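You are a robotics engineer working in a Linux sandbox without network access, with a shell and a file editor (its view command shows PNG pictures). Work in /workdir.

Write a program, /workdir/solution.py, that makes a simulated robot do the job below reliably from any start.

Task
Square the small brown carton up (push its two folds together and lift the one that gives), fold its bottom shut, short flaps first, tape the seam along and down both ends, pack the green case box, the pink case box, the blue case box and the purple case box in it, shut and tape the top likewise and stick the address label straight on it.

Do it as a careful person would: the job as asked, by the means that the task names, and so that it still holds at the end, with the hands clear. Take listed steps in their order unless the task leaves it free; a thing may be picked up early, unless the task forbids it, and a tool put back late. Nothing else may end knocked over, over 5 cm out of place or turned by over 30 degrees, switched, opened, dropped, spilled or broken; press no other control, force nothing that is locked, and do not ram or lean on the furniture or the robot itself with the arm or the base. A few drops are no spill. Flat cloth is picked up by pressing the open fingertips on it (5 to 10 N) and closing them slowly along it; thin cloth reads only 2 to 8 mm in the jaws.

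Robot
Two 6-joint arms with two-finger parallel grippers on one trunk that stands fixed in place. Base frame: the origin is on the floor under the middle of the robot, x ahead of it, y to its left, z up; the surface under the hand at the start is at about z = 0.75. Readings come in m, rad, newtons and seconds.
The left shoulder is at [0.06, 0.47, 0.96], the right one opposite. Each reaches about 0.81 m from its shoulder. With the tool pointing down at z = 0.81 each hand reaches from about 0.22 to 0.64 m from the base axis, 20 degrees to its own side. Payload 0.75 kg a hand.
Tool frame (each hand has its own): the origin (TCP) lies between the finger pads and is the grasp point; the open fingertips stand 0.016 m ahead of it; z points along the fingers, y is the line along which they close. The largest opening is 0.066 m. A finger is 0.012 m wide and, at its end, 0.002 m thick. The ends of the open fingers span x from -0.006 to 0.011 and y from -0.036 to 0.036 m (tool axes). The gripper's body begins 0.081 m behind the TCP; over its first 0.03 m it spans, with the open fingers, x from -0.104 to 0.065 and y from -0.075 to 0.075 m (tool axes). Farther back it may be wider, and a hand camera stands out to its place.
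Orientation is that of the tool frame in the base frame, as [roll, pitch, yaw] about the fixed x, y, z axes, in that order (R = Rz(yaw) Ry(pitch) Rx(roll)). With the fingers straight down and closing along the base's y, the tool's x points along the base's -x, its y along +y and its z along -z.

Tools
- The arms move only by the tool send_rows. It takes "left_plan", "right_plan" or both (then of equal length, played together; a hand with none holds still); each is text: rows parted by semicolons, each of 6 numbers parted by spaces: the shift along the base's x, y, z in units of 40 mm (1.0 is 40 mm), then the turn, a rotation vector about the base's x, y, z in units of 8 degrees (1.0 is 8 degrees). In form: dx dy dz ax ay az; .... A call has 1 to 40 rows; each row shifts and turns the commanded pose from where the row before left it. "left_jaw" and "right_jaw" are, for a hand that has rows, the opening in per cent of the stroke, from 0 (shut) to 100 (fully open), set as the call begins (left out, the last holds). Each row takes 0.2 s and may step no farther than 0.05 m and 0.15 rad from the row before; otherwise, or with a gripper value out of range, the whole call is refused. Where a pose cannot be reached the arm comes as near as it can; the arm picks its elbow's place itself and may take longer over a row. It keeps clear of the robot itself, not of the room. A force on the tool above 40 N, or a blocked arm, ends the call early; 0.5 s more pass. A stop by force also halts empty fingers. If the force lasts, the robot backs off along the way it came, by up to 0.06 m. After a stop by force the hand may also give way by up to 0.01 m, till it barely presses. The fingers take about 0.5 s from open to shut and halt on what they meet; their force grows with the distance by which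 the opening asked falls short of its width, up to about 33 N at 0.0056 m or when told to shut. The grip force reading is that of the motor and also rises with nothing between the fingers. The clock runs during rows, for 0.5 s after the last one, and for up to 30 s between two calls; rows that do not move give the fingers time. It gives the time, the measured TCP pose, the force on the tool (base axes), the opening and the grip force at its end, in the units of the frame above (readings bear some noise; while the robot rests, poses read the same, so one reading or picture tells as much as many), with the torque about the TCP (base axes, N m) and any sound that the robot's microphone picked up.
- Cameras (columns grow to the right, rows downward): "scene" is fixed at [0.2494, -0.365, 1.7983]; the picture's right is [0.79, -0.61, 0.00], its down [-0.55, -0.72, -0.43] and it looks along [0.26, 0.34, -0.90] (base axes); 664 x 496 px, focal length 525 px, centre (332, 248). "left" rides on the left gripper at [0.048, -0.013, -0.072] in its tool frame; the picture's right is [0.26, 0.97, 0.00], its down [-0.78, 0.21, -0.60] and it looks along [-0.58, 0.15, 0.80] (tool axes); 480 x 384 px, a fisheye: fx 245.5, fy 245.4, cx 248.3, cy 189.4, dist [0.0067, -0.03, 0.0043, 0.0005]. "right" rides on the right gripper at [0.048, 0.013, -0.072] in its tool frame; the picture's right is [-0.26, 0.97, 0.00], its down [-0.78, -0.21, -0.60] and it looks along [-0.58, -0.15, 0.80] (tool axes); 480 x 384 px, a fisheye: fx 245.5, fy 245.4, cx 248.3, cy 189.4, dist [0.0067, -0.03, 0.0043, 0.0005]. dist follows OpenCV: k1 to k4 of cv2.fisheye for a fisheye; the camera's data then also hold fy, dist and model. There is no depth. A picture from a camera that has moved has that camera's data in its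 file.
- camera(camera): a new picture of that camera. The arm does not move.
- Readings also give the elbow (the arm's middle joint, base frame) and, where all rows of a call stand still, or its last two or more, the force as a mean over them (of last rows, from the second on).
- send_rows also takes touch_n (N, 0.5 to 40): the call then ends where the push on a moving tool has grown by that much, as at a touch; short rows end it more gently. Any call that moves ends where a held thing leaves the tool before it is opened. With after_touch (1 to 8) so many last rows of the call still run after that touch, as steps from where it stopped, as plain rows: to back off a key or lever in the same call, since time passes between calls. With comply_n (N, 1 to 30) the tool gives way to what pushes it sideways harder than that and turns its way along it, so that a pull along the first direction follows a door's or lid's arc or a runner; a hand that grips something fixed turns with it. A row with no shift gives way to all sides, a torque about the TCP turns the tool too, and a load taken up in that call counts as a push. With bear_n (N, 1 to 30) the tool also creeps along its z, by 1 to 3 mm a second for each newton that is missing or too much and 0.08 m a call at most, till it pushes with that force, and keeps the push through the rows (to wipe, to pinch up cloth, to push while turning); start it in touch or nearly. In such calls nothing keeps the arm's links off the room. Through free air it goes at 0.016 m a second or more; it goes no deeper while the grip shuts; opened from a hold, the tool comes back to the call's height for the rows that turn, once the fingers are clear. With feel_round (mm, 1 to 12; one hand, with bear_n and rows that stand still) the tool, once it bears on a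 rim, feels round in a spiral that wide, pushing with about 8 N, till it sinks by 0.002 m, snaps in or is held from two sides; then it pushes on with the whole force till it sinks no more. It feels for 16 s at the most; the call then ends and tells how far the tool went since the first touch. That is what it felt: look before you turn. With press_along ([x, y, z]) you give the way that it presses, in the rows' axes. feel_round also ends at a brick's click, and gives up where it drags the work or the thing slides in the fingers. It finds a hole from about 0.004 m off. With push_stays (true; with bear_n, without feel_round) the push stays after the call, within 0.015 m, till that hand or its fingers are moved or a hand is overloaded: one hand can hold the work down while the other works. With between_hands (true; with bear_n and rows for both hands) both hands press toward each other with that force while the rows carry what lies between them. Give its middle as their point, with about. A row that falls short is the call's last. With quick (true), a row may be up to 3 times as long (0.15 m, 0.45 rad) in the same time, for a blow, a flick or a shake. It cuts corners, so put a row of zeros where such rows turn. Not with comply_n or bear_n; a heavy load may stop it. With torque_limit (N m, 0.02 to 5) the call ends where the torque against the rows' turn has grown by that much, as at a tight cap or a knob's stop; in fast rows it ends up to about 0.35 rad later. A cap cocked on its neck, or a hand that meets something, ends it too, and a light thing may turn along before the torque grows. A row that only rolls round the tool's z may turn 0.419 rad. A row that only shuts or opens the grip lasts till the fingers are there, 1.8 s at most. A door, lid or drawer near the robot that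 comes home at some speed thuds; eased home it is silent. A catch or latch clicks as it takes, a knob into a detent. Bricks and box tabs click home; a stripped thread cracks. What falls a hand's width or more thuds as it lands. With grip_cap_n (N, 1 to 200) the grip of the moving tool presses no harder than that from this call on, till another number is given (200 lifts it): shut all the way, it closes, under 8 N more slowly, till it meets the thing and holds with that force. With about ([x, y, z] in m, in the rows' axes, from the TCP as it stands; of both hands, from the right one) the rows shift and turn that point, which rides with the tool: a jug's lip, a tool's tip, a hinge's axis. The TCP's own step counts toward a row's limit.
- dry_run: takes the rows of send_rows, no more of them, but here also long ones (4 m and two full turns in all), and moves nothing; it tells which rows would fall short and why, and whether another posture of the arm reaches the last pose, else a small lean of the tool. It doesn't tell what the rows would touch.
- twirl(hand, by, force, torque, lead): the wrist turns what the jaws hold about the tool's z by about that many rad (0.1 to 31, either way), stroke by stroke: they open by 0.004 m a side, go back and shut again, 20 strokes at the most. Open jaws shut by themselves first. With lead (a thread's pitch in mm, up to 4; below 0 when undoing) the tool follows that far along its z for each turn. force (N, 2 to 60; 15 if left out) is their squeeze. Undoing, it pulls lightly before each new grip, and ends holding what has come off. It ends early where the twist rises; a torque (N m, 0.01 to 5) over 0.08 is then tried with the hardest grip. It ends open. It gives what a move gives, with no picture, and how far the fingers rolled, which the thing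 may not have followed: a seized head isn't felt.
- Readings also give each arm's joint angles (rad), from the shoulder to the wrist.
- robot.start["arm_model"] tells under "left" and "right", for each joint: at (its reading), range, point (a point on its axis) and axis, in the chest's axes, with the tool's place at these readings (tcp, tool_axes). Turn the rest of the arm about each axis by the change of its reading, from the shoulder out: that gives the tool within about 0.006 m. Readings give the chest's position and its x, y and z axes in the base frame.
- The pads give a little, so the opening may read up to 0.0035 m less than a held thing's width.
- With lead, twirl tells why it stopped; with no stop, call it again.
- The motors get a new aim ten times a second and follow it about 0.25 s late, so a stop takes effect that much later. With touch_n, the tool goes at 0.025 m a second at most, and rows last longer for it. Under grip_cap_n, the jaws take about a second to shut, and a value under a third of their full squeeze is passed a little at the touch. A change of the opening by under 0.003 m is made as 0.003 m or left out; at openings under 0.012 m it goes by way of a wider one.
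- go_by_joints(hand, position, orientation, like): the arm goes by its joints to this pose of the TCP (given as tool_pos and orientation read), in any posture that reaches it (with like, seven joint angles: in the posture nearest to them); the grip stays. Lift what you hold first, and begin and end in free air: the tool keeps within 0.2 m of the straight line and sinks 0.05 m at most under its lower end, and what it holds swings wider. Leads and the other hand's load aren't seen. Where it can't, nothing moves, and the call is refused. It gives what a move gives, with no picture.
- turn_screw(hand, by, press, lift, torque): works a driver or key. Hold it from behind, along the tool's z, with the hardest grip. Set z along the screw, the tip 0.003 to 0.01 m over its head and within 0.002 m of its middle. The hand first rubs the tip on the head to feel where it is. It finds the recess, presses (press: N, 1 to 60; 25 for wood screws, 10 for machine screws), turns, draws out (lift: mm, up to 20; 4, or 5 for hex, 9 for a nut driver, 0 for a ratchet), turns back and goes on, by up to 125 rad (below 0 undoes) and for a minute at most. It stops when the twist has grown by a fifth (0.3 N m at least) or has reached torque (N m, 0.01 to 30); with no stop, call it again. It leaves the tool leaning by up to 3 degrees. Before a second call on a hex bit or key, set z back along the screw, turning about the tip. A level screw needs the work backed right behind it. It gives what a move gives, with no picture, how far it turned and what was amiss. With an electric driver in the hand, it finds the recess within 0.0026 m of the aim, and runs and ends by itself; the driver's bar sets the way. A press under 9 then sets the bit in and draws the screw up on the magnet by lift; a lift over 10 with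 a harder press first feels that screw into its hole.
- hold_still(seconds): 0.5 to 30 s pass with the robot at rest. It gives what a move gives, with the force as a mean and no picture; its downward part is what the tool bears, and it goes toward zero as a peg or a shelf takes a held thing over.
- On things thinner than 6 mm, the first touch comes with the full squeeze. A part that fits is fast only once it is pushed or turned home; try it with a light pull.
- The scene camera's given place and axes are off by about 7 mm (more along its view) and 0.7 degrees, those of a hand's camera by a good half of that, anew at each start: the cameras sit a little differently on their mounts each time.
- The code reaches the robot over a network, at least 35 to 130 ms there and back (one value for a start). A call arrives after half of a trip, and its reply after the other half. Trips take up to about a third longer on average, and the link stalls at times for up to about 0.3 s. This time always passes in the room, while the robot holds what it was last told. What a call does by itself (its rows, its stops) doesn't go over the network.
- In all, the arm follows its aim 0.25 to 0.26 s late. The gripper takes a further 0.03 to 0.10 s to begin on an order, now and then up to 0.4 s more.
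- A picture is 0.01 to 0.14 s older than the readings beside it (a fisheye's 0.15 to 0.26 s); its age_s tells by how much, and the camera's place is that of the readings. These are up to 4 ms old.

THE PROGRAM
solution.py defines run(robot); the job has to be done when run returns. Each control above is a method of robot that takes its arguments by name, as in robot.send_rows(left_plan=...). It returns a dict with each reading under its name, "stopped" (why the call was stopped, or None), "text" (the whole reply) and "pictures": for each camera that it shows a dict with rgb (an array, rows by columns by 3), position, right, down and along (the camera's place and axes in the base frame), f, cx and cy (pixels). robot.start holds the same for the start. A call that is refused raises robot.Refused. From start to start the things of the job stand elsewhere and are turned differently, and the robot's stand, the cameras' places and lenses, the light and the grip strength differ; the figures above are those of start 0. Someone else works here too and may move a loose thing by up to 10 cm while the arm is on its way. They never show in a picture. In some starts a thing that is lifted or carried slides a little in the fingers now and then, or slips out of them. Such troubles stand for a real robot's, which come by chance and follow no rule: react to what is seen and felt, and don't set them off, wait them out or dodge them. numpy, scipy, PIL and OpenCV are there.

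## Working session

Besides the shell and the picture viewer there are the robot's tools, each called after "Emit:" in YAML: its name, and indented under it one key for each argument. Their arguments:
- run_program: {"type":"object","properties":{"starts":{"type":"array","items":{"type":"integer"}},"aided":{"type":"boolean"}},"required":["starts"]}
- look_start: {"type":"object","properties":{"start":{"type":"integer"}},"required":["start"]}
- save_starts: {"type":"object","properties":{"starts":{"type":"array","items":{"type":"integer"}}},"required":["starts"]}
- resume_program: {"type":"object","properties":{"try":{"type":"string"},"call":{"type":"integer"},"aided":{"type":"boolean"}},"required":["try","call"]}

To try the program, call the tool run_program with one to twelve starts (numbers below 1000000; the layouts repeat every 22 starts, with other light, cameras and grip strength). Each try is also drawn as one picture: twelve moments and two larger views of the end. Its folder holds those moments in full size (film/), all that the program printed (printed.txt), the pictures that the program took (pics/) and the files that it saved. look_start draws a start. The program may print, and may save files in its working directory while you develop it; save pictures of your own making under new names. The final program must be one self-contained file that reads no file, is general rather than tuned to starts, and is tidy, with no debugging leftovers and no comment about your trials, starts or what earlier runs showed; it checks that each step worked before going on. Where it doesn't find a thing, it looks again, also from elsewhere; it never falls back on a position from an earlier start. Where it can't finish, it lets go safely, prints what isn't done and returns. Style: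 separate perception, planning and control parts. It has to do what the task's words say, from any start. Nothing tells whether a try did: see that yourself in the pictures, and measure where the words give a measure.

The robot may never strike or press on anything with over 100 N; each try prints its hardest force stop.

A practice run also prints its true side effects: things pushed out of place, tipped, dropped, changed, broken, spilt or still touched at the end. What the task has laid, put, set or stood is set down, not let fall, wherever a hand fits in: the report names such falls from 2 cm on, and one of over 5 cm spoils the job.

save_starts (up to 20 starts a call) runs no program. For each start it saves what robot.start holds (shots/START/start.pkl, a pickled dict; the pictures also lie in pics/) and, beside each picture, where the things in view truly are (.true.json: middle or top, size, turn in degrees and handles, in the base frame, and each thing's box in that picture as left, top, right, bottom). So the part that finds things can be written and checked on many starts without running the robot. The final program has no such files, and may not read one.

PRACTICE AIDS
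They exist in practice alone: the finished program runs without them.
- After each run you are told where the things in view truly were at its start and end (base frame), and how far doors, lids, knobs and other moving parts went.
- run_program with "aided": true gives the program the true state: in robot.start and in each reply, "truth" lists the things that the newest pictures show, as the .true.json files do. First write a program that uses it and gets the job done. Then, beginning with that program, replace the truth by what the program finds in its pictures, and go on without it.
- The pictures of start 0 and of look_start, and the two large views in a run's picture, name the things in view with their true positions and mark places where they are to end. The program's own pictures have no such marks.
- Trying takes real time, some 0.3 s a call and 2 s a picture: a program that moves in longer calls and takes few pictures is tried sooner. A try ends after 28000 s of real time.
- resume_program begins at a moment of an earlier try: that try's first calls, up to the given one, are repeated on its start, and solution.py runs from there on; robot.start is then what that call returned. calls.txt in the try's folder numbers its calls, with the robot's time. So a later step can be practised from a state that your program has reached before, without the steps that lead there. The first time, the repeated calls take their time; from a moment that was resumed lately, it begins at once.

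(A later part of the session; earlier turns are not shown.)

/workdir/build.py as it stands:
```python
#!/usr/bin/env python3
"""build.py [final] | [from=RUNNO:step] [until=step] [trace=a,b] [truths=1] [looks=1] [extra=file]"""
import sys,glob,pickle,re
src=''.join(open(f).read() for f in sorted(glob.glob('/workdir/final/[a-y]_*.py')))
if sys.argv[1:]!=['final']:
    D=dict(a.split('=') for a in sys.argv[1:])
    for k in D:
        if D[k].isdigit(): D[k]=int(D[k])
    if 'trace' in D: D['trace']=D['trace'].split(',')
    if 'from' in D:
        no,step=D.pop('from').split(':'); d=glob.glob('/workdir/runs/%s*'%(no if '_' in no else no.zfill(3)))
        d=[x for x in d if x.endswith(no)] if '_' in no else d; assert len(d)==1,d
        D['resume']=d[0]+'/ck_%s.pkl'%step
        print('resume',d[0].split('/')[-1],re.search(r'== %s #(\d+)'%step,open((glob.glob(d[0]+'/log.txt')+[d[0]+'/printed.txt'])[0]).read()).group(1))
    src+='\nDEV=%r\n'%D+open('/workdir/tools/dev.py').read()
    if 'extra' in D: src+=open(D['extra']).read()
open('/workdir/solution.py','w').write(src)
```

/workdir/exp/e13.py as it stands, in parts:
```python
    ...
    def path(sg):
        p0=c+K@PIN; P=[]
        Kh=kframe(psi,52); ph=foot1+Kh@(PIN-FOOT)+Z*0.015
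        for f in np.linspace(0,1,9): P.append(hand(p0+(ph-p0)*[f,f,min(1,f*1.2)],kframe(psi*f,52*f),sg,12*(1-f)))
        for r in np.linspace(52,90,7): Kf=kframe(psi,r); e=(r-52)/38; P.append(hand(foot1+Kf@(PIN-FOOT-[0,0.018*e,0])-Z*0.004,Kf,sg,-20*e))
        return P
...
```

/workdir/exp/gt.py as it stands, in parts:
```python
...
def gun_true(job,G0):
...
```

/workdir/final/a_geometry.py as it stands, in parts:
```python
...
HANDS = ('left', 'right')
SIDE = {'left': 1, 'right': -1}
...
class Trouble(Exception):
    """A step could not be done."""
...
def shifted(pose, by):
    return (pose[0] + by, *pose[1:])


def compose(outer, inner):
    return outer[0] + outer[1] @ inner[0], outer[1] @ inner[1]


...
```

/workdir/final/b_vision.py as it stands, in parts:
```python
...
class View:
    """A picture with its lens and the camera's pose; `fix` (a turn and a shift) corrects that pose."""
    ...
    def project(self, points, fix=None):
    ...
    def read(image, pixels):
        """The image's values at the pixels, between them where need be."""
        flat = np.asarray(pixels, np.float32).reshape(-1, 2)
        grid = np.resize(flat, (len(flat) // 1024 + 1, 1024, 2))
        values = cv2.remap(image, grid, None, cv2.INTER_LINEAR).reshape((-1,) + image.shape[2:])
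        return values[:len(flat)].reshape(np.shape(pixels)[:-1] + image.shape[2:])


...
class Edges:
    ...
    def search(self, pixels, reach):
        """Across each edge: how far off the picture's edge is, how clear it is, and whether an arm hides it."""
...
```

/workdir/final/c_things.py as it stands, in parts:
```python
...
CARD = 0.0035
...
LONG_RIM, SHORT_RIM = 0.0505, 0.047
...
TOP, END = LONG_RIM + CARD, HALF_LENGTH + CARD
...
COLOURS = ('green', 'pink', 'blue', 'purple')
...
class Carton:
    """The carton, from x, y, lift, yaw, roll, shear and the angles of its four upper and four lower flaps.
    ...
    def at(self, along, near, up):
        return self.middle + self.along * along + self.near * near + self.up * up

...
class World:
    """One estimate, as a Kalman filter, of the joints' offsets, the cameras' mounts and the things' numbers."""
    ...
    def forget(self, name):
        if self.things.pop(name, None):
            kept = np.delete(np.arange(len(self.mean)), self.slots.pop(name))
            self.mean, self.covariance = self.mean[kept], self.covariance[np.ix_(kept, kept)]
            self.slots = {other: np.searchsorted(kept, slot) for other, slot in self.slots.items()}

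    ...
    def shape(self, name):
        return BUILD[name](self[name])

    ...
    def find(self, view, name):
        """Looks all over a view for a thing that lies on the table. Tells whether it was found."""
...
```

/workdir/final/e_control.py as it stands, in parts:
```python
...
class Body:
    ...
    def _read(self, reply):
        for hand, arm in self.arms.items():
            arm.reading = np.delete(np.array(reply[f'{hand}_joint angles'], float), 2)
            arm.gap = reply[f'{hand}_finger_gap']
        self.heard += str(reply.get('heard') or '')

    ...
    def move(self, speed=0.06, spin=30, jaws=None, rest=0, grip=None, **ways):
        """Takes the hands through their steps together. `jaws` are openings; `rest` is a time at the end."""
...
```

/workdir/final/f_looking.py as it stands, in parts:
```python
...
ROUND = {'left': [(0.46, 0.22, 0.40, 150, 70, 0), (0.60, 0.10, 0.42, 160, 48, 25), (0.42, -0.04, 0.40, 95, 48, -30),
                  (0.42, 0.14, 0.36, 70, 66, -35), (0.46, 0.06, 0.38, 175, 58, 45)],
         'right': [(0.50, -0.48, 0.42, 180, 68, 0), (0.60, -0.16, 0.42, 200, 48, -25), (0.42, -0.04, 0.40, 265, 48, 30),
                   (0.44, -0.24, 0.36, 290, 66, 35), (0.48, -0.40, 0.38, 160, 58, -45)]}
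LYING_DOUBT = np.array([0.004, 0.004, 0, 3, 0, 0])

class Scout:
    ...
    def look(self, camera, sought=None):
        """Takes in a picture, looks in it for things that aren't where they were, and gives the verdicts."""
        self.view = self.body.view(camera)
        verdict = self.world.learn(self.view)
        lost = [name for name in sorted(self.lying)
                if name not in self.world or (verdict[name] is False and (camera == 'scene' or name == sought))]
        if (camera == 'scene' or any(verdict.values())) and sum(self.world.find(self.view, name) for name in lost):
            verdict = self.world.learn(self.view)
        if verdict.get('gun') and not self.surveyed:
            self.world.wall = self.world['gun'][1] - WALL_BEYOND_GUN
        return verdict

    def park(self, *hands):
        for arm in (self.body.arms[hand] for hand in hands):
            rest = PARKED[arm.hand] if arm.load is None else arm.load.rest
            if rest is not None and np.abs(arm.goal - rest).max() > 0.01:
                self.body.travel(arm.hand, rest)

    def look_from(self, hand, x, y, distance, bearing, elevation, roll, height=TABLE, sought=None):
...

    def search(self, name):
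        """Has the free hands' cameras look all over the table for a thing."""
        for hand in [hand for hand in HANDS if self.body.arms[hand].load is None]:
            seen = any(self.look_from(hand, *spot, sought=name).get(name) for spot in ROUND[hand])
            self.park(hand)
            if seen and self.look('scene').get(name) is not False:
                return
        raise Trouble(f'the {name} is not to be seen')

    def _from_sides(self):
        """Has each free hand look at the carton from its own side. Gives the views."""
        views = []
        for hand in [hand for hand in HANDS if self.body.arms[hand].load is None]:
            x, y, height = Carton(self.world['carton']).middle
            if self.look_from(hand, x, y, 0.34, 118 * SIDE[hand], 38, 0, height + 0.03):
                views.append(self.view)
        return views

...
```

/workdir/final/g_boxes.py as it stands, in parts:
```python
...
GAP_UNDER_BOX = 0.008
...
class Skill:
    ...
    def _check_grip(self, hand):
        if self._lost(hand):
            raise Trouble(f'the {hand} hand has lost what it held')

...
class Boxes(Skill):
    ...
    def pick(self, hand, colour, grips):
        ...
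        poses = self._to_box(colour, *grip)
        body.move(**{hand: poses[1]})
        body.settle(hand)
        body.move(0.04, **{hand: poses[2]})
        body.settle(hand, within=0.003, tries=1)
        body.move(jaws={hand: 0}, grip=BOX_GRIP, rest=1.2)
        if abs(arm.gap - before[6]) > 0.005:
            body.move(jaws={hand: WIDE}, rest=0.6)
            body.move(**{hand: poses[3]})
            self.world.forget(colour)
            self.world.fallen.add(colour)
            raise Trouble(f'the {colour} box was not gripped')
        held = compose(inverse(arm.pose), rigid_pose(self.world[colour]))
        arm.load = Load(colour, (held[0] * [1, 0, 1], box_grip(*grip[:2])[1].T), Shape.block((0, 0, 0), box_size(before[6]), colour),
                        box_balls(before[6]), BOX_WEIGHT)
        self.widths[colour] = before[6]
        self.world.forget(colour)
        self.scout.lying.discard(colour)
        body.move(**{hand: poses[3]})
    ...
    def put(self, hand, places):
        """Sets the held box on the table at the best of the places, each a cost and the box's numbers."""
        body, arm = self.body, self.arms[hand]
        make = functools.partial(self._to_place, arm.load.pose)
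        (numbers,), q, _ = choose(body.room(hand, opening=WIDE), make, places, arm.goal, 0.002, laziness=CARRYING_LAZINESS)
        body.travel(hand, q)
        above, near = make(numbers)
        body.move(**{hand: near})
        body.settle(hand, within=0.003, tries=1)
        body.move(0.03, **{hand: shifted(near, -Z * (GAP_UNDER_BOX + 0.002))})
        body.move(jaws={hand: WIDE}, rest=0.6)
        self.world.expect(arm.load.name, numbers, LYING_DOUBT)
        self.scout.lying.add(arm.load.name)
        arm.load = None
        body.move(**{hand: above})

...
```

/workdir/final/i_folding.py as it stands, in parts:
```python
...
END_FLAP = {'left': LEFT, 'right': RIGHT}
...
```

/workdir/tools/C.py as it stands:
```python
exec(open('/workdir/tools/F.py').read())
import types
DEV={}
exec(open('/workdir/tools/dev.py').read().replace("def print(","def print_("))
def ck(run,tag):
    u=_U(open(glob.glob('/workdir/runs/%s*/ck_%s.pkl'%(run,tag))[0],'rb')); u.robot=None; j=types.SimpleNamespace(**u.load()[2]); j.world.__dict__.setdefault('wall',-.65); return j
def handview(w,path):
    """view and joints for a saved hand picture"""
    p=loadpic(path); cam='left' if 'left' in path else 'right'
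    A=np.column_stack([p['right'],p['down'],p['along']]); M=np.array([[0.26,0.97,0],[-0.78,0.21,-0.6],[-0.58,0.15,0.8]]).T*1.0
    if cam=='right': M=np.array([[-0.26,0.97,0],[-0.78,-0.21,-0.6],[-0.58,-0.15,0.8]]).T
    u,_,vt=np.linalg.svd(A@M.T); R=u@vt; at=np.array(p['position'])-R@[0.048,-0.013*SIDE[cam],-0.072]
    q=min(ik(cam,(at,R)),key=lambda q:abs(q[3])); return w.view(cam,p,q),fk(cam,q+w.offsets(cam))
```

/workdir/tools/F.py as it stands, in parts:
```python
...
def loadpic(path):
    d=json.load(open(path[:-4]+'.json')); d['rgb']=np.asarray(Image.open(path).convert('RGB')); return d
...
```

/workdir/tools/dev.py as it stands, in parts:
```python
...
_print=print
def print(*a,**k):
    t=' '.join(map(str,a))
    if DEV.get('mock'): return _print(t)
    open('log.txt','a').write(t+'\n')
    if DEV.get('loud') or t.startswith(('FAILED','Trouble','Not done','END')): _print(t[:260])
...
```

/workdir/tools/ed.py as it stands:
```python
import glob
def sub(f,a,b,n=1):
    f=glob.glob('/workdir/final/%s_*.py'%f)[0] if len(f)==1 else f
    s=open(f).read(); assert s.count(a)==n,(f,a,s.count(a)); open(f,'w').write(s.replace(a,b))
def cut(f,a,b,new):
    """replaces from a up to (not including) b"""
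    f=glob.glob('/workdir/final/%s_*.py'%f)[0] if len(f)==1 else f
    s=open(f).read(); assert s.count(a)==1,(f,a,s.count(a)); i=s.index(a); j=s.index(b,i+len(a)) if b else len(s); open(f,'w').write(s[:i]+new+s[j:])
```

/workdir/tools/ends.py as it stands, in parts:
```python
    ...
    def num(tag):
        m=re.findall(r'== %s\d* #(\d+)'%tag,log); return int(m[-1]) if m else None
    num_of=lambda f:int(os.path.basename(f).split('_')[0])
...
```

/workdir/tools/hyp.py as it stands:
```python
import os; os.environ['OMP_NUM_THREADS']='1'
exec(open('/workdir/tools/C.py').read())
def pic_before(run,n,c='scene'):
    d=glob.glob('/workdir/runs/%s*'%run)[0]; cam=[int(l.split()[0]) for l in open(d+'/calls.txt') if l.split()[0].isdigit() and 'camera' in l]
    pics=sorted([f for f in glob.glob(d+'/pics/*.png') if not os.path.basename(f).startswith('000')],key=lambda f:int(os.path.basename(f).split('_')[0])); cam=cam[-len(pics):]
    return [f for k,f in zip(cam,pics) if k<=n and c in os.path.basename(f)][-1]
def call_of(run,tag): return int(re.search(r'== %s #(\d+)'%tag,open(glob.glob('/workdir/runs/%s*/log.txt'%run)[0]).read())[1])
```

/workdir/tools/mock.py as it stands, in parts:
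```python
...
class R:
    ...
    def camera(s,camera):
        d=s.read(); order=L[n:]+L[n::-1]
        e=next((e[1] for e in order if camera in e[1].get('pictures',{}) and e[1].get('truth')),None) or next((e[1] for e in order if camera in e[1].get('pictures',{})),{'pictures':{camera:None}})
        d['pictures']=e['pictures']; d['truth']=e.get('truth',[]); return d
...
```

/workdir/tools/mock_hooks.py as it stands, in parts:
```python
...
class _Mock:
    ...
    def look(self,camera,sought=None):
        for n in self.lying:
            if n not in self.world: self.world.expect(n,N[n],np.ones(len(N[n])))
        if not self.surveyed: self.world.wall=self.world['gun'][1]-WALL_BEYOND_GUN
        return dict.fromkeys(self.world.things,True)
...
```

```bash
cd /workdir && ls runs/096_start3/look*.jpg | sed 's/.*look//;s/.jpg//' | awk '$1>50&&$1<160' | tr '\n' ' '; cat tools/lk.py | head -12; python3 - <<'E'
exec(open('/workdir/tools/C.py').read())
for t in ('survey','clear_green','clear_pink','flat','clear_pink2','clear_purple','clear_pink3','clear_pink4','clear_blue','clear_blue2','green'):
    w=ck('096_start3',t).world; print(t,*[c[:2]+str(np.round(w[c][[0,1,3]]*[1e3,1e3,1]).astype(int)) for c in COLOURS if c in w])
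E
```

```text
056 059 060 061 063 066 068 070 077 080 081 096 100 101 115 126 129 130 142 152 156 157 """lk.py RUN cols scale n1 n2 ... : sheet of look overlays (scene ones cropped round the carton)"""
import sys,glob,pickle,cv2,numpy as np
exec(open('/workdir/tools/F.py').read())
d=glob.glob('/workdir/runs/%s*'%sys.argv[1])[0]; cols=int(sys.argv[2]); sc=float(sys.argv[3]); ims=[]
for n in sys.argv[4:]:
    n=min((int(f[-7:-4]) if f[-8]=='k' else int(f[-8:-4]) for f in glob.glob(d+'/look*.jpg')),key=lambda k:abs(k-int(n)))
    im=cv2.imread('%s/look%03d.jpg'%(d,int(n))); W,given,fix,cam,_=pickle.load(open('%s/look%03d.pkl'%(d,int(n)),'rb'))
    if cam=='scene':
        w=World(); w.__dict__=W; p=Carton(w['carton']).middle; P=(p-given[0])@given[1]; f=json.load(open(sorted(glob.glob(d+'/pics/*scene.json'))[0]))['f']
        c=P[:2]/P[2]*f+[332,248]; im=cv2.resize(cv2.getRectSubPix(im,(300,240),tuple(c)),(480,384),interpolation=cv2.INTER_CUBIC)
    im=cv2.resize(im,None,fx=sc,fy=sc,interpolation=cv2.INTER_AREA); cv2.putText(im,str(n),(4,14),0,.5,(0,255,255),1); ims.append(im)
ims+=[ims[0]*0]*(-len(ims)%cols); cv2.imwrite('/workdir/view/a.png',np.vstack([np.hstack(ims[i:i+cols]) for i in range(0,len(ims),cols)]))
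survey gr[381 203   4] pi[501 169  90] bl[617  95  49] pu[ 653 -252  -46]
clear_green gr[469 441  -4] pi[501 168  90] bl[616  95  49] pu[ 653 -252  -46]
clear_pink gr[467 442  -3] pi[572 232 -90] bl[616  96  49] pu[ 653 -251  -46]
flat gr[467 442  -3] pi[571 232 -90] bl[616  96  49] pu[ 652 -251  -46]
clear_pink2 gr[467 442  -3] pi[572 232 -90] bl[616  95  49] pu[377  22 -10]
clear_purple gr[467 442  -3] pi[572 232 -90] bl[616  95  49] pu[540 561  11]
clear_pink3 gr[467 442  -3] pi[518 258 -90] bl[616  95  49] pu[540 561  11]
clear_pink4 gr[467 442  -3] pi[400 560  15] bl[616  95  49] pu[540 561  11]
clear_blue gr[467 442  -3] pi[400 560  15] bl[505 164  29] pu[540 561  11]
clear_blue2 gr[467 442  -3] pi[400 560  15] bl[329 441  -7] pu[540 561  11]
green pi[400 560  15] bl[329 441  -8] pu[540 562  11]
```

```bash
cd /workdir && python3 - <<'E'
import cv2,numpy as np
d='runs/096_start3/look%03d.jpg'
ims=[]
for n in (56,59,63,68,126,129,130,142):
    im=cv2.imread(d%n)
    if im.shape[1]>500: im=cv2.resize(im[100:440,0:425],(480,384))
    cv2.putText(im,str(n),(4,14),0,.5,(0,255,255),1); ims.append(im)
cv2.imwrite('view/a.png',np.vstack([np.hstack(ims[:4]),np.hstack(ims[4:])]))
E
sed -n '130,146p' runs/096_start3/calls.txt | cut -c1-150
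```

```text
130 201.4 s camera
131 203.0 s send_rows
132 203.7 s send_rows
133 205.1 s send_rows
134 205.8 s send_rows
135 212.4 s send_rows
136 214.2 s send_rows
137 219.4 s send_rows
138 221.0 s send_rows
139 221.9 s send_rows
140 223.5 s send_rows
141 225.3 s send_rows
142 225.3 s camera
143 225.9 s camera
144 228.9 s send_rows
145 233.7 s send_rows
146 234.8 s send_rows
```

View /workdir/view/a.png

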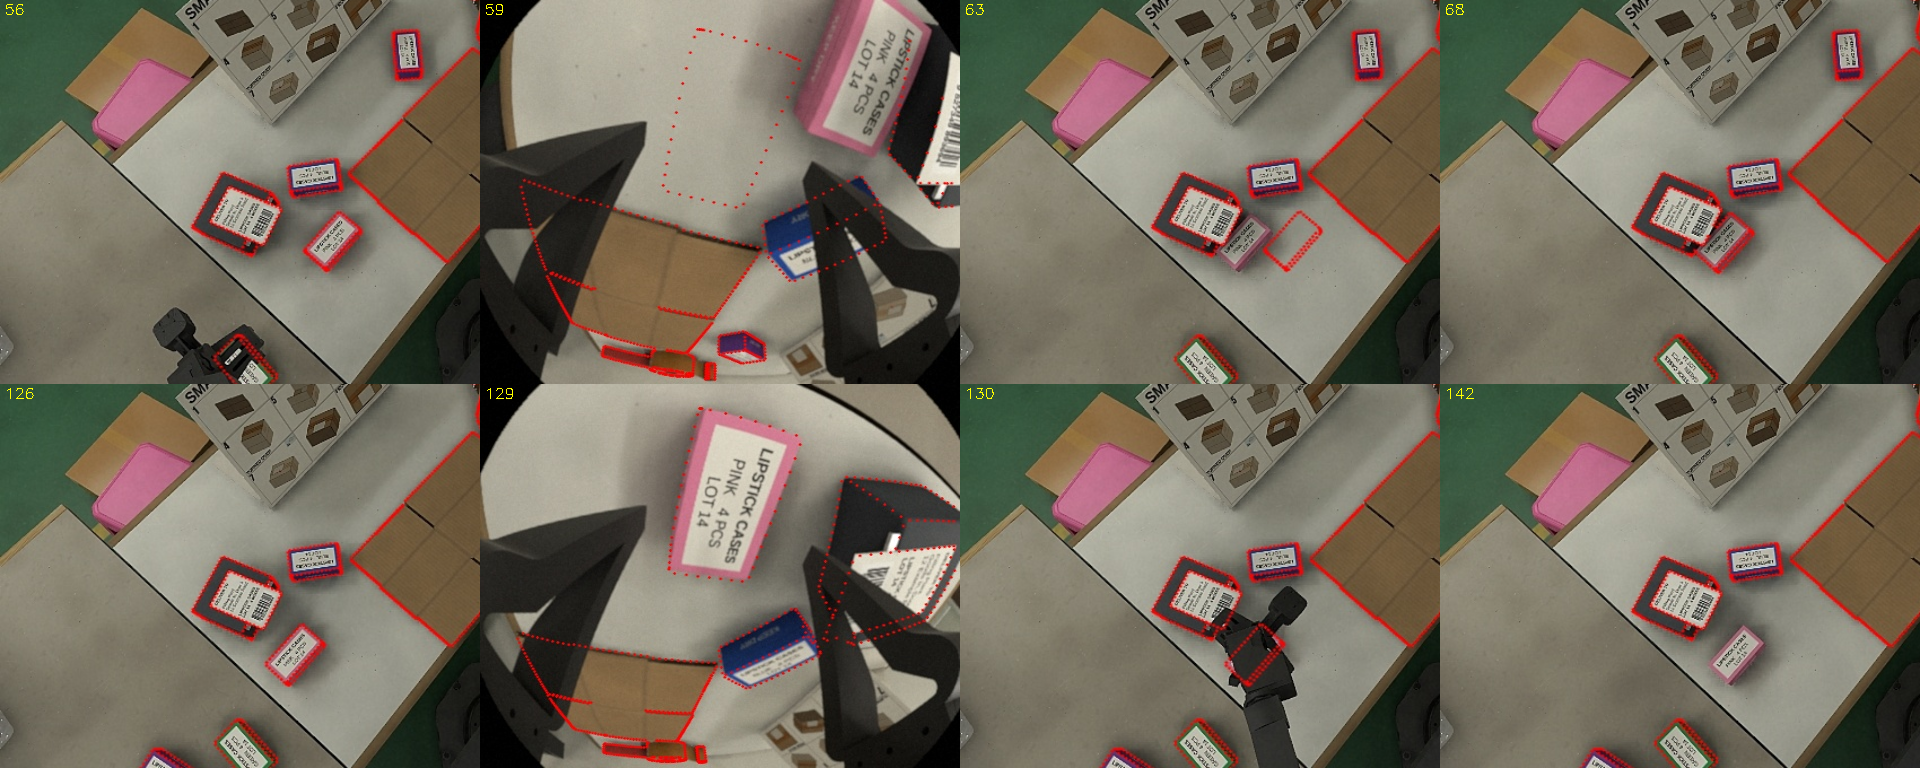

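```bash
cd /workdir && cat > /tmp/e3.py <<'E'
import sys; sys.path.insert(0,'tools')
from ed import *
sub('f',"        if (camera == 'scene' or any(verdict.values())) and sum(self.world.find(self.view, name) for name in lost):",
"        trusted = camera == 'scene' or self.surveyed or any(verdict.values())\n        if trusted and sum(self.world.find(self.view, name) for name in lost):")
cut('f','    def search(self, name):','    def _from_sides','''    def search(self, name):
        """Looks all over the table for a thing: from above, and then with the free hands' cameras."""
        if name != 'carton':
            self.world.forget(name)
            if self.look('scene').get(name):
                return
        for hand in [hand for hand in HANDS if self.body.arms[hand].load is None]:
            spots = [OVER_THE_SIDE] * (hand == 'left' and name in COLOURS) + ROUND[hand]
            seen = any(self.look_from(hand, *spot, sought=name).get(name) for spot in spots)
            self.park(hand)
            if seen and self.look('scene').get(name) is not False:
                return
        raise Trouble(f'not found: {name}')

''')
sub('f','LYING_DOUBT = ','OVER_THE_SIDE = (0.44, 0.52, 0.36, 180, 72, 0)\nLYING_DOUBT = ')
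sub('g','''        body.move(**{hand: poses[3]})
        return True
''','''        body.move(**{hand: poses[3]}, rest=0.6)
        self._check_grip(hand)
        return True
''')
sub('g','''        body.move(0.03, **{hand: shifted(near, -Z * (GAP_UNDER_BOX + 0.002))})
''','''        body.move(0.03, **{hand: shifted(near, -Z * (GAP_UNDER_BOX + 0.002))})
        self._check_grip(hand)
''')
E
python3 /tmp/e3.py; python3 tools/ends.py 096 5 6 0; grep -h "STOP\|^   at\|recognised\|thud\|tape.* [02] " runs/096_start0/log.txt | cut -c1-120; grep -h "^==" runs/096_start0/log.txt | cut -d' ' -f2,3| tr '\n' ' '
```

```text
  #82 STOP stopped in row 5 (left hand): the held thing left the tool; the commanded pose is now the 
   at #82 _send:1254 < move:1281 < pick:1674 < clear_away:1750
  #157 STOP stopped in row 8 (left hand): the held thing left the tool; the commanded pose is now the 
   at #157 _send:1254 < move:1281 < travel:1341 < put:1682
  #186 STOP stopped in row 5 (left hand): the held thing left the tool; the commanded pose is now the 
   at #186 _send:1254 < move:1281 < pick:1674 < clear_away:1750
   tape left 0 0.062
   tape right 2 0.058
  #1032 STOP stopped in row 8 (right hand): the held thing left the tool; the commanded pose is now the
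  #1032 heard thud
   at #1032 _send:1254 < move:1281 < put_gun:2381
   tape left 0 0.084
   tape right 2 0.084
survey #39 clear_green #55 clear_pink #70 clear_blue #83 recover #101 clear_blue2 #119 flat #130 clear_purple #147 clear_purple2 #158 recover2 #176 clear_purple3 #187 recover3 #205 clear_purple4 #220 square #242 stand #255 bottom_short #282 bottom_fork #308 slide_to_bottom_long #337 bottom_long #358 slide_to_bottom_tape #392 gun #402 bottom_tape #464 gun_back #476 bottom_inspect #486 slide_to_flip #516 flip #545 green #566 pink #589 blue #610 purple #635 slide_to_top_short #661 top_short #687 top_fork #714 top_long #735 slide_to_top_tape #769 gun2 #779 top_tape #837 top_tape2 #900 top_tape3 #962 top_tape4 #1027 gun_back2 #1033 recover4 #1051 gun3 #1063 gun_back3 #1074 top_inspect #1084 peel #1110 label #1136 label_inspect #1138 
```

View /workdir/view/a.png

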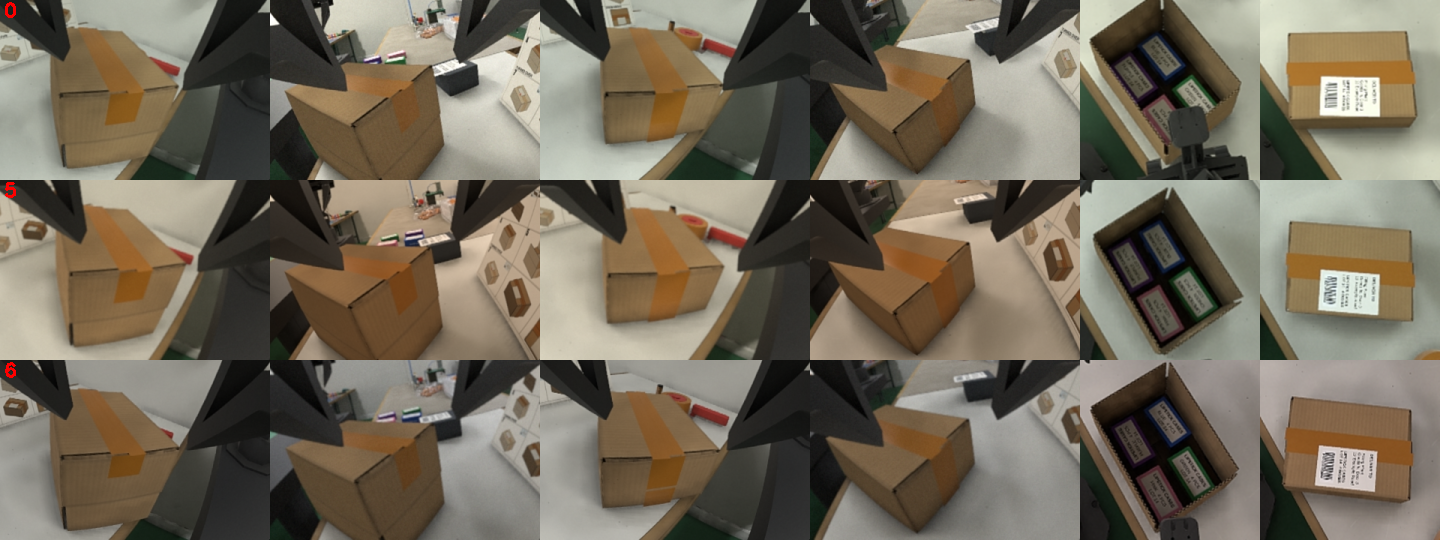

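```bash
cd /workdir && grep -h "tape .* [02] " runs/096_start[56]/log.txt | tr '\n' ';'; echo; for s in 6; do awk '/== gun #/,/== bottom_tape/' runs/096_start$s/log.txt | grep heard | awk '{printf "%s%s ",$1,substr($3,1,1)}'; echo; done; awk '/== gun2/,/== gun_back2/' runs/096_start0/log.txt | grep "heard\|==" | awk '{if($1=="=="){printf "|%s %s\n",$2,$3}else printf "%s%s ",$1,substr($3,1,1)}'; awk '/== gun #/,/== bottom_tape/' runs/096_start0/log.txt | grep "heard\|==" | awk '{if($1=="=="){printf "|%s %s\n",$2,$3}else printf "%s%s ",$1,substr($3,1,1)}'; for s in 5 6; do awk '/== gun2 #/,/== top_tape/' runs/096_start$s/log.txt | grep "heard\|==" | awk '{if($1=="=="){printf "|%s %s\n",$2,$3}else printf "%s%s ",$1,substr($3,1,1)}'; done; grep -A1 -B3 "== top_tape" runs/096_start0/log.txt | grep "est\|tru"
```

```text
   tape left 0 0.062;   tape right 2 0.062;   tape left 0 0.084;   tape right 2 0.084;   tape left 0 0.042;   tape right 2 0.062;   tape left 0 0.084;   tape right 2 0.084;
#306r #309r #312r #315r #316r #325r #326r #327r #328r #344s 
|gun2 #779
#795r #796r #798r #800r #803r #804r #813r #814r #815r #816r #817r #825r #830r #832s |top_tape #837
#856r #857r #859r #863r #864r #865r #876r #877r #878r #879r #895s |top_tape2 #900
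#917r #919r #921r #925r #926r #927r #938r #939r #940r #941r #950r #957s |top_tape3 #962
#983r #984r #986r #990r #991r #992r #1003r #1004r #1005r #1006r #1007r #1015r #1019r #1022s |top_tape4 #1027
#1032t |gun_back2 #1033
|gun #402
#422r #423r #425r #429r #430r #431r #440r #441r #442r #443r #453r #455r #459s |bottom_tape #464
|gun2 #660
#678r #680r #682r #686r #687r #688r #698r #699r #700r #701r #710r #712r #714r #717s |top_tape #722
|gun2 #709
#722r #724r #726r #730r #731r #732r #742r #743r #744r #745r #761s |top_tape #766
    est [ 433 -158  804] yaw 54.3 roll 0 sh 2.0 up [90 90 90 89]
    tru [ 435 -155  802] yaw 55.0 t [ 0. -0.  1.] th [87.8] bot 90 ? ? ? top 90 90 ? 90
    est [ 433 -158  804] yaw 54.4 roll 0 sh 2.0 up [90 90 90 89]
    tru [ 435 -155  802] yaw 55.0 t [ 0. -0.  1.] th [87.8] bot 90 ? ? ? top 90 90 ? 90
    est [ 433 -158  804] yaw 54.4 roll 0 sh 2.0 up [90 90 90 89]
    tru [ 435 -155  802] yaw 55.0 t [ 0. -0.  1.] th [87.8] bot 90 ? ? ? top 90 90 ? 90
    est [ 434 -158  804] yaw 54.3 roll 0 sh 2.0 up [90 90 90 89]
    tru [ 435 -155  802] yaw 55.0 t [ 0. -0.  1.] th [87.8] bot 90 ? ? ? top 90 90 ? 90
```

```bash
cd /workdir && wc -l exp/x*.py exp/gt.py exp/snap.py; cat exp/gt.py exp/snap.py; grep -h "^==" runs/096_start6/log.txt | cut -d' ' -f2,3| tr '\n' ' '; grep -h "^==" runs/096_start5/log.txt runs/094_start[4789]/log.txt | grep tape | cut -d' ' -f2| tr '\n' ' '
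```

```text
  33 exp/x1.py
   3 exp/x2.py
  14 exp/x3.py
   2 exp/x4.py
  18 exp/x5.py
   9 exp/x6.py
   9 exp/x7.py
  37 exp/gt.py
   6 exp/snap.py
 131 total

def _tc(fresh):
    T={t['name'][19:]:t for t in fresh if 'carton' in t['name']}; A=[];B=[]
    for n,t in T.items():
        if n.endswith('flap') and 'pivot' in t:
            s,e=n.split()[:2]; e=1 if e=='top' else -1
            A.append({'front':(0,-.085,.0505*e),'back':(0,.085,.0505*e),'left':(.12,0,.047*e),'right':(-.12,0,.047*e)}[s]); B.append(t['pivot'])
    if len(A)<3: return None
    A=np.array(A);B=np.array(B); R=Rotation.align_vectors(B-B.mean(0),A-A.mean(0))[0].as_matrix(); return B.mean(0)-R@A.mean(0),R,T
def gun_true(job,G0):
    from scipy.optimize import least_squares
    p=job.body.robot; p.camera(camera='scene'); t=[t for t in p.fresh if 'gun' in t['name']]
    c=_tc(p.fresh)
    if c is not None: job._c=c
    if not t or 'handles' not in t[0] or not hasattr(job,'_c'): return 'no gun'
    t=t[0]; v=unit(np.array(t['handles'][0])-t['centre'])
    def res(w):
        G=turn(w)@G0
        return np.r_[G@unit([-93.5,-17,0])-v,math.acos(min(1,G[2,2]))-math.radians(t['tilt']),0.5*math.hypot(G[0,0],G[1,0])*math.radians(wrap(math.degrees(math.atan2(G[1,0],G[0,0]))-t['yaw'])),0.01*w]
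    G=turn(least_squares(res,np.zeros(3)).x)@G0; o=np.array(t['centre'])+G@[0.1415,-0.0505,0]
    cc,R,T=job._c; al=R[:,0]*np.sign(R[:,0]@job.taping.carton.along); nr=np.cross(Z,al); d=o-cc
    end='bottom' if R[2,2]<0 else 'top'
    fl=' '.join('%.0f'%T[k]['now'] if k in T else '?' for k in ['%s %s flap'%(s,e) for e in (end,{'top':'bottom','bottom':'top'}[end]) for s in ('front','back')])
    return 'a%.0f n%.0f h%.0f al%.0f roll%.0f |C%s %.0f %.0f y%.0f fl %s'%(d@al*1e3,d@nr*1e3,(d[2]-TOP)*1e3,math.degrees(math.atan2(-G[2,0],-G[:,0]@al)),math.degrees(math.asin(G[2,2])),'' if c is not None else '?',cc[0]*1e3,cc[1]*1e3,heading(al)-90,fl)
_JOB=[None]
def _roll_traced(self,*steps,speed=0.025):
    all_=''
    for s in steps:
        h=_roll0(self,s,speed=speed); all_+=h; arm=self.arms['right']; e=(compose(arm.pose,arm.load.pose)[0]-self.carton.at(0,0,TOP))*1e3; c=self.carton
        print('#%d'%self.body.robot.n,'(%.0f %.0f %d %d %d)'%(s[0]*1e3,s[1]*1e3,*s[2:5]),'kin %.0f %.0f %.0f'%(e@c.along,e@c.near,e[2]),'>',gun_true(_JOB[0],compose(arm.wanted,arm.load.pose)[1]).split(' fl')[0],h)
    return all_
_roll0=Taping._roll
_cl0=Skill.check_load
def _cl(self,hand,camera=None,*a):
    arm=self.arms[hand]; p=arm.load.pose; r=_cl0(self,hand,camera,*a); d=compose(inverse(p),arm.load.pose); print('  fit',camera,r,np.round(d[0]*1e3),np.round(np.degrees(rotvec(d[1])),1)); return r
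def dev_setup(job):
    _JOB[0]=job; Taping._roll=_roll_traced; Skill.check_load=_cl; DEV['heard']=0
def snap(job,tag,cams=('scene','left','right')):
    b=job.body; p=b.robot; arm=b.arms['right']; b.move(right=[],rest=0.4)
    g=gun_true(job,compose(arm.wanted,arm.load.pose)[1]); pics={c:p.camera(camera=c)['pictures'][c] for c in cams}
    c=job.taping.carton; e=(compose(arm.pose,arm.load.pose)[0]-c.at(0,0,TOP))*1e3
    print('snap',tag,'kin %.0f %.0f %.0f'%(e@c.along,e@c.near,e[2]),g)
    _P(open('snap_%s.pkl'%tag,'wb')).dump((job.world,{k:dict(v) for k,v in pics.items()},{h:a.reading for h,a in b.arms.items()},arm.load.pose,g))
survey #39 clear_pink #53 clear_blue #69 clear_green #73 clear_green2 #89 flat #100 clear_purple #111 clear_purple2 #126 clear_purple3 #146 square #166 stand #178 bottom_short #204 bottom_fork #231 bottom_long #251 slide_to_bottom_tape #283 gun #293 bottom_tape #349 bottom_tape2 #410 gun_back #423 bottom_inspect #433 slide_to_flip #463 flip #493 green #512 pink #533 blue #554 purple #573 slide_to_top_short #597 top_short #623 top_fork #647 top_long #665 slide_to_top_tape #699 gun2 #709 top_tape #766 top_tape2 #830 gun_back2 #843 top_inspect #853 peel #876 label #896 label_inspect #898 slide_to_bottom_tape bottom_tape slide_to_top_tape top_tape bottom_tape top_tape bottom_tape top_tape bottom_tape top_tape bottom_tape top_tape 
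```

```bash
cd /workdir && ./build.py from=096_start6:gun until=bottom_tape extra=exp/gt.py
```

```text
resume 096_start6 293
```

Emit:
resume_program:
  try: "096_start6"
  call: 293
  aided: true

```text
start 6: the program ran to its end; ended at 658 s after 88 calls; force stops 0; side effects: order gun is still touched; picture: runs/097_start6/film.png
truly, at the start (base frame, m): green case box middle [0.347, 0.157, 0.769], turned 0.0 degrees; small brown carton inside top [0.435, -0.035, 0.838], turned -90.0 degrees; pink case box middle [0.393, 0.293, 0.769], turned 163.0 degrees; blue case box middle [0.502, 0.21, 0.769], turned -87.0 degrees; purple case box middle [0.699, -0.167, 0.769], turned 71.0 degrees; address label middle [0.625, 0.21, 0.825], turned -90.0 degrees; small brown carton left bottom flap middle [0.39, 0.0, 0.759], turned to 0.0 degrees (shut 90.0, open 0.0); small brown carton front bottom flap middle [0.386, -0.035, 0.752], turned to 0.0 degrees (shut 90.0, open 0.0); small brown carton left wall middle [0.48, 0.0, 0.759], turned to 2.0 degrees (shut 90.0, open 0.0); small brown carton back bottom flap middle [0.386, -0.205, 0.762], turned to 0.0 degrees (shut 90.0, open 0.0); small brown carton back wall middle [0.48, -0.205, 0.762], turned to 178.0 degrees (shut 90.0, open 0.0); small brown carton left top flap middle [0.57, 0.0, 0.759], turned to 0.0 degrees (shut 90.0, open 0.0); small brown carton front top flap middle [0.574, -0.035, 0.752], turned to 0.0 degrees (shut 90.0, open 0.0); small brown carton back top flap middle [0.574, -0.205, 0.762], turned to 0.0 degrees (shut 90.0, open 0.0); label feeder middle [0.651, 0.21, 0.787], turned -90.0 degrees
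truly, at the end (base frame, m): small brown carton middle [0.374, -0.228, 0.886], turned -35.0 degrees; green case box middle [0.542, 0.556, 0.769], turned 10.0 degrees; small brown carton inside top [0.424, -0.157, 0.931], turned -35.0 degrees; pink case box middle [0.399, 0.44, 0.769], turned 175.0 degrees; blue case box middle [0.537, 0.435, 0.769], turned -4.0 degrees; purple case box middle [0.397, 0.558, 0.769], turned -166.0 degrees; address label middle [0.625, 0.21, 0.825], turned -90.0 degrees; red tape gun middle [0.15, 0.034, 1.102], turned -34.0 degrees; small brown carton left wall middle [0.327, -0.089, 0.886], turned to 87.7 degrees (shut 90.0, open 0.0); small brown carton left bottom flap middle [0.361, -0.115, 0.933], turned to 90.0 degrees (shut 90.0, open 0.0); small brown carton left top flap middle [0.327, -0.089, 0.797], turned to 0.0 degrees (shut 90.0, open 0.0); small brown carton front bottom flap middle [0.399, -0.192, 0.937], turned to 90.2 degrees (shut 90.0, open 0.0); small brown carton back bottom flap middle [0.454, -0.125, 0.937], turned to 90.3 degrees (shut 90.0, open 0.0)
truly, parts that move: small brown carton left bottom flap turns from 90 (shut) to 0 (open) degrees: 0 at the start, 0 to 135.9 on the way, 90 at the end; small brown carton front bottom flap turns from 90 (shut) to 0 (open) degrees: 0 at the start, 0 to 90.3 on the way, 90.2 at the end; small brown carton left wall turns from 90 (shut) to 0 (open) degrees: 2 at the start, 2 to 135 on the way, 87.7 at the end; small brown carton back bottom flap turns from 90 (shut) to 0 (open) degrees: 0 at the start, -2.3 to 90.3 on the way, 90.3 at the end; small brown carton back wall turns from 90 (shut) to 0 (open) degrees: 178 at the start, 45 to 178 on the way, 92.3 at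 the end; small brown carton left top flap turns from 90 (shut) to 0 (open) degrees: 0 at the start, 0 to 0 on the way, 0 at the end; small brown carton front top flap turns from 90 (shut) to 0 (open) degrees: 0 at the start, -0.2 to 2 on the way, 0.2 at the end; small brown carton back top flap turns from 90 (shut) to 0 (open) degrees: 0 at the start, 0 to 2.7 on the way, 0.6 at the end
```

```bash
cd /workdir && cat runs/097*/log.txt | cut -c1-130
```

```text
  fit None True [-0. -1. -4.] [ 1.   0.3 -0.3]
  fit left True [-3.  1.  2.] [ 0.1 -0.8  0.3]
#311 (-135 -44 84 2 0) kin -138 1 -46 > a-138 n4 h-48 al83 roll1 |C 426 -158 y54 
#313 (-135 -44 84 5 0) kin -131 0 -47 > a-137 n-1 h-50 al82 roll0 |C 424 -157 y54 rip
#315 (-135 -30 83 5 0) kin -127 1 -36 > a-135 n-2 h-41 al83 roll0 |C 422 -155 y54 
#317 (-135 -15 80 5 0) kin -125 -2 -21 > a-137 n-4 h-27 al80 roll-0 |C 421 -155 y54 rip
#319 (-135 -3 77 4 0) kin -126 -0 -10 > a-137 n-3 h-14 al77 roll0 |C 421 -156 y54 
#321 (-135 5 74 4 0) kin -127 -1 -0 > a-137 n-2 h-4 al74 roll-0 |C 422 -156 y54 
#323 (-131 20 68 2 0) kin -119 -1 14 > a-117 n-6 h13 al69 roll-1 |C 426 -158 y54 rip
#325 (-115 20 64 1 0) kin -112 0 15 > a-110 n-5 h13 al65 roll-1 |C 426 -158 y54 
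#327 (-112 12 62 1 7) kin -107 -0 11 > a-107 n-6 h11 al60 roll-2 |C 426 -158 y54 
#329 (-85 12 60 1 7) kin -82 -1 11 > a-81 n-5 h11 al58 roll-1 |C 426 -158 y54 rip
#331 (-55 12 58 1 7) kin -52 2 11 > a-49 n-2 h10 al57 roll-1 |C 426 -158 y54 rip
#341 (-20 12 54 1 7) kin -17 1 8 > a-19 n0 h9 al50 roll0 |C 427 -158 y54 rip
#343 (30 12 46 1 7) kin 31 1 5 > a26 n-1 h9 al40 roll0 |C 426 -158 y54 rip, rip
#345 (80 12 36 1 7) kin 82 -0 3 > a75 n-1 h11 al29 roll-0 |C 426 -158 y54 rip
#347 (112 12 26 1 7) kin 113 1 -0 > a106 n1 h11 al19 roll0 |C 426 -158 y54 rip
#349 (130 12 20 0 5) kin 135 2 -10 > a142 n10 h-18 al23 roll-0 |C 426 -159 y55 
#351 (147 12 15 0 1) kin 145 0 7 > a150 n6 h1 al16 roll0 |C 426 -159 y55 
#353 (157 0 12 0 0) kin 153 -1 0 > a159 n6 h-7 al13 roll0 |C 426 -159 y55 
  fit None True [ 4. -2. -1.] [ 0.3  0.8 -0.6]
  fit scene True [-5. -2.  9.] [ 0.2 -2.3 -0.5]
#359 (153 -18 10 0 0) kin 151 1 -18 > a154 n3 h-22 al10 roll-0 |C 427 -158 y54 
#361 (135 -18 10 -3 0) kin 133 0 -20 > a136 n2 h-23 al10 roll-0 |C 427 -158 y54 
#363 (135 -18 10 -5 1) kin 133 -1 -20 > a137 n3 h-25 al10 roll1 |C 427 -158 y54 rip
#365 (135 -30 10 -5 1) kin 133 -0 -31 > a137 n1 h-35 al10 roll-0 |C 427 -158 y54 
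#367 (135 -40 10 -5 1) kin 132 -0 -41 > a138 n1 h-47 al11 roll-0 |C 427 -158 y54 rip
#369 (135 -50 10 -5 1) kin 133 -0 -51 > a137 n3 h-56 al11 roll-0 |C 427 -158 y54 
#371 (147 -50 10 0 0) kin 145 1 -48 > a148 n2 h-51 al10 roll-0 |C 427 -158 y54 
#373 (195 -20 25 0 0) kin 191 -1 -20 > a196 n1 h-24 al24 roll0 |C 427 -158 y54 
#375 (250 40 36 0 0) kin 246 0 41 > a252 n4 h37 al36 roll-0 |C 427 -158 y54 snap
    est [ 428 -160  886] yaw 55.4 roll 0 sh -2.5 up [90 90 90 90]
    tru [ 426 -158  886] yaw 55.2 t [-0.  0. -1.] th [87.7] bot 90 90 ? 90 top 0 ? ? ?
== bottom_tape #381 t658
```

```bash
cd /workdir && sed -n '330,346p' runs/096_start6/calls.txt | awk '{printf "%s:%s ",$1,$4}'; echo; cat > exp/x8.py <<'E'
exec(open('/workdir/exp/gt.py').read().split('_JOB=[None]')[0])
def dev_setup(job):
    b=job.body; arm=b.arms['right']; b._read(b.robot.start); c=job.taping.carton
    e=(compose(arm.pose,arm.load.pose)[0]-c.at(0,0,TOP))*1e3
    _print('kin',np.round([e@c.along,e@c.near,e[2]]),'gap',arm.gap,'F',b.robot.start['right_contact_force'],gun_true(job,compose(arm.pose,arm.load.pose)[1]))
    b.robot.camera(camera='left'); b.robot.camera(camera='right'); raise SystemExit
E
./build.py from=096_start6:gun extra=exp/x8.py
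```

```text
330:send_rows 331:send_rows 332:send_rows 333:camera 334:send_rows 335:camera 336:send_rows 337:send_rows 338:send_rows 339:send_rows 340:send_rows 341:send_rows 342:send_rows 343:send_rows 344:send_rows 345:send_rows 346:send_rows 
resume 096_start6 293
```

Emit:
resume_program:
  try: "096_start6"
  call: 340
  aided: true

```text
start 6: the program ran to its end; ended at 634 s after 3 calls; force stops 0; side effects: order carton back bottom is still touched; order gun is still touched; picture: runs/098_start6/film.png
truly, at the start (base frame, m): green case box middle [0.347, 0.157, 0.769], turned 0.0 degrees; small brown carton inside top [0.435, -0.035, 0.838], turned -90.0 degrees; pink case box middle [0.393, 0.293, 0.769], turned 163.0 degrees; blue case box middle [0.502, 0.21, 0.769], turned -87.0 degrees; purple case box middle [0.699, -0.167, 0.769], turned 71.0 degrees; address label middle [0.625, 0.21, 0.825], turned -90.0 degrees; small brown carton left bottom flap middle [0.39, 0.0, 0.759], turned to 0.0 degrees (shut 90.0, open 0.0); small brown carton front bottom flap middle [0.386, -0.035, 0.752], turned to 0.0 degrees (shut 90.0, open 0.0); small brown carton left wall middle [0.48, 0.0, 0.759], turned to 2.0 degrees (shut 90.0, open 0.0); small brown carton back bottom flap middle [0.386, -0.205, 0.762], turned to 0.0 degrees (shut 90.0, open 0.0); small brown carton back wall middle [0.48, -0.205, 0.762], turned to 178.0 degrees (shut 90.0, open 0.0); small brown carton left top flap middle [0.57, 0.0, 0.759], turned to 0.0 degrees (shut 90.0, open 0.0); small brown carton front top flap middle [0.574, -0.035, 0.752], turned to 0.0 degrees (shut 90.0, open 0.0); small brown carton back top flap middle [0.574, -0.205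, 0.762], turned to 0.0 degrees (shut 90.0, open 0.0); label feeder middle [0.651, 0.21, 0.787], turned -90.0 degrees
truly, at the end (base frame, m): small brown carton middle [0.374, -0.228, 0.886], turned -35.0 degrees; green case box middle [0.542, 0.556, 0.769], turned 10.0 degrees; small brown carton inside top [0.424, -0.157, 0.931], turned -35.0 degrees; pink case box middle [0.399, 0.44, 0.769], turned 175.0 degrees; blue case box middle [0.537, 0.435, 0.769], turned -4.0 degrees; purple case box middle [0.397, 0.558, 0.769], turned -166.0 degrees; address label middle [0.625, 0.21, 0.825], turned -90.0 degrees; small brown carton back bottom flap middle [0.454, -0.125, 0.937], turned to 90.3 degrees (shut 90.0, open 0.0); small brown carton back wall middle [0.479, -0.09, 0.886], turned to 92.3 degrees (shut 90.0, open 0.0); red tape gun middle [0.21, -0.005, 0.97], turned -31.0 degrees; small brown carton right bottom flap middle [0.492, -0.203, 0.933], turned to 90.0 degrees (shut 90.0, open 0.0); small brown carton left bottom flap middle [0.361, -0.115, 0.933], turned to 90.0 degrees (shut 90.0, open 0.0); small brown carton front bottom flap middle [0.399, -0.193, 0.937], turned to 90.2 degrees (shut 90.0, open 0.0); small brown carton left wall middle [0.327, -0.089, 0.886], turned to 87.7 degrees (shut 90.0, open 0.0); small brown carton right wall middle [0.527, -0.229, 0.886], turned to 87.7 degrees (shut 90.0, open 0.0); small brown carton back top flap middle [0.479, -0.09, 0.793], turned to 0.3 degrees (shut 90.0, open 0.0)
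truly, parts that move: small brown carton left bottom flap turns from 90 (shut) to 0 (open) degrees: 0 at the start, 0 to 90 on the way, 90 at the end; small brown carton front bottom flap turns from 90 (shut) to 0 (open) degrees: 0 at the start, 0 to 90.3 on the way, 90.2 at the end; small brown carton left wall turns from 90 (shut) to 0 (open) degrees: 2 at the start, 2 to 87.7 on the way, 87.7 at the end; small brown carton back bottom flap turns from 90 (shut) to 0 (open) degrees: 0 at the start, 0 to 90.3 on the way, 90.3 at the end; small brown carton back wall turns from 90 (shut) to 0 (open) degrees: 178 at the start, 92.3 to 178 on the way, 92.3 at the end; small brown carton left top flap turns from 90 (shut) to 0 (open) degrees: 0 at the start, 0 to 0 on the way, 0 at the end; small brown carton front top flap turns from 90 (shut) to 0 (open) degrees: 0 at the start, -0.2 to 0.3 on the way, 0.3 at the end; small brown carton back top flap turns from 90 (shut) to 0 (open) degrees: 0 at the start, 0 to 0.4 on the way, 0.3 at the end
kin [131.  -9. -39.] gap 0.022 F [-5.2, 3.3, -0.2] a137 n-7 h-45 al10 roll-0 |C 427 -159 y54 fl 90 90 ? 0
```

```bash
cd /workdir && cat > tools/walls.py <<'E'
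"""walls.py RUN_startN... : rectified end walls (B=left, A=right) after bottom and top -> view/a.png"""
import sys
exec(open('/workdir/tools/hyp.py').read())
def wall(run,tag,hand):
    d='/workdir/runs/'+run; log=open(d+'/log.txt').read(); m=re.findall(r'== %s\d* #(\d+)'%tag,log)
    if not m: return np.zeros((220,180,3),np.uint8)
    L=sorted((int(re.search(r'look(\d+)',f)[1]),f) for f in glob.glob(d+'/look*.pkl'))
    for n,f in L[::-1]:
        if n>int(m[-1]): continue
        W,given,fix,cam,_=pickle.load(open(f,'rb'))
        if cam==hand: break
    w=World(); w.__dict__=W; c=Carton(w['carton']); v=View(loadpic(pic_before(run,n,hand)),given); v.fix=fix; face=END_FLAP[hand]
    dd,aa=np.meshgrid(np.arange(-0.005,0.105,0.0005),np.arange(-0.045,0.045,0.0005),indexing='ij')
    P=c.hinges[face]+c.out[face]*CARD+c.up*(TOP-SHORT_RIM-dd[...,None])+aa[...,None]*c.near*SIDE[hand]
    im=v.read(v.rgb,v.project(P))[...,::-1].astype(float); im=np.clip((im-im.mean())*2.2+128,0,255).astype(np.uint8).copy()
    for k in (0,20,40,60,80): im[10+2*k,:10]=255
    return im
runs=[os.path.basename(d) for a in sys.argv[1:] for d in sorted(glob.glob('/workdir/runs/%s*'%a))]
cols=[]
for r in runs:
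    im=np.vstack([wall(r,t,h) for t in ('bottom_inspect','top_inspect') for h in HANDS]); cv2.putText(im,r.split('start')[-1],(14,26),0,.7,(0,0,255),2); cols.append(im)
cv2.imwrite('/workdir/view/a.png',cv2.resize(np.hstack(cols),None,fx=.8,fy=.8,interpolation=cv2.INTER_AREA))
E
python3 tools/walls.py 094_start4 094_start7 094_start8 094_start9 096_start0 096_start5 096_start6
```

```text
(no output)
```

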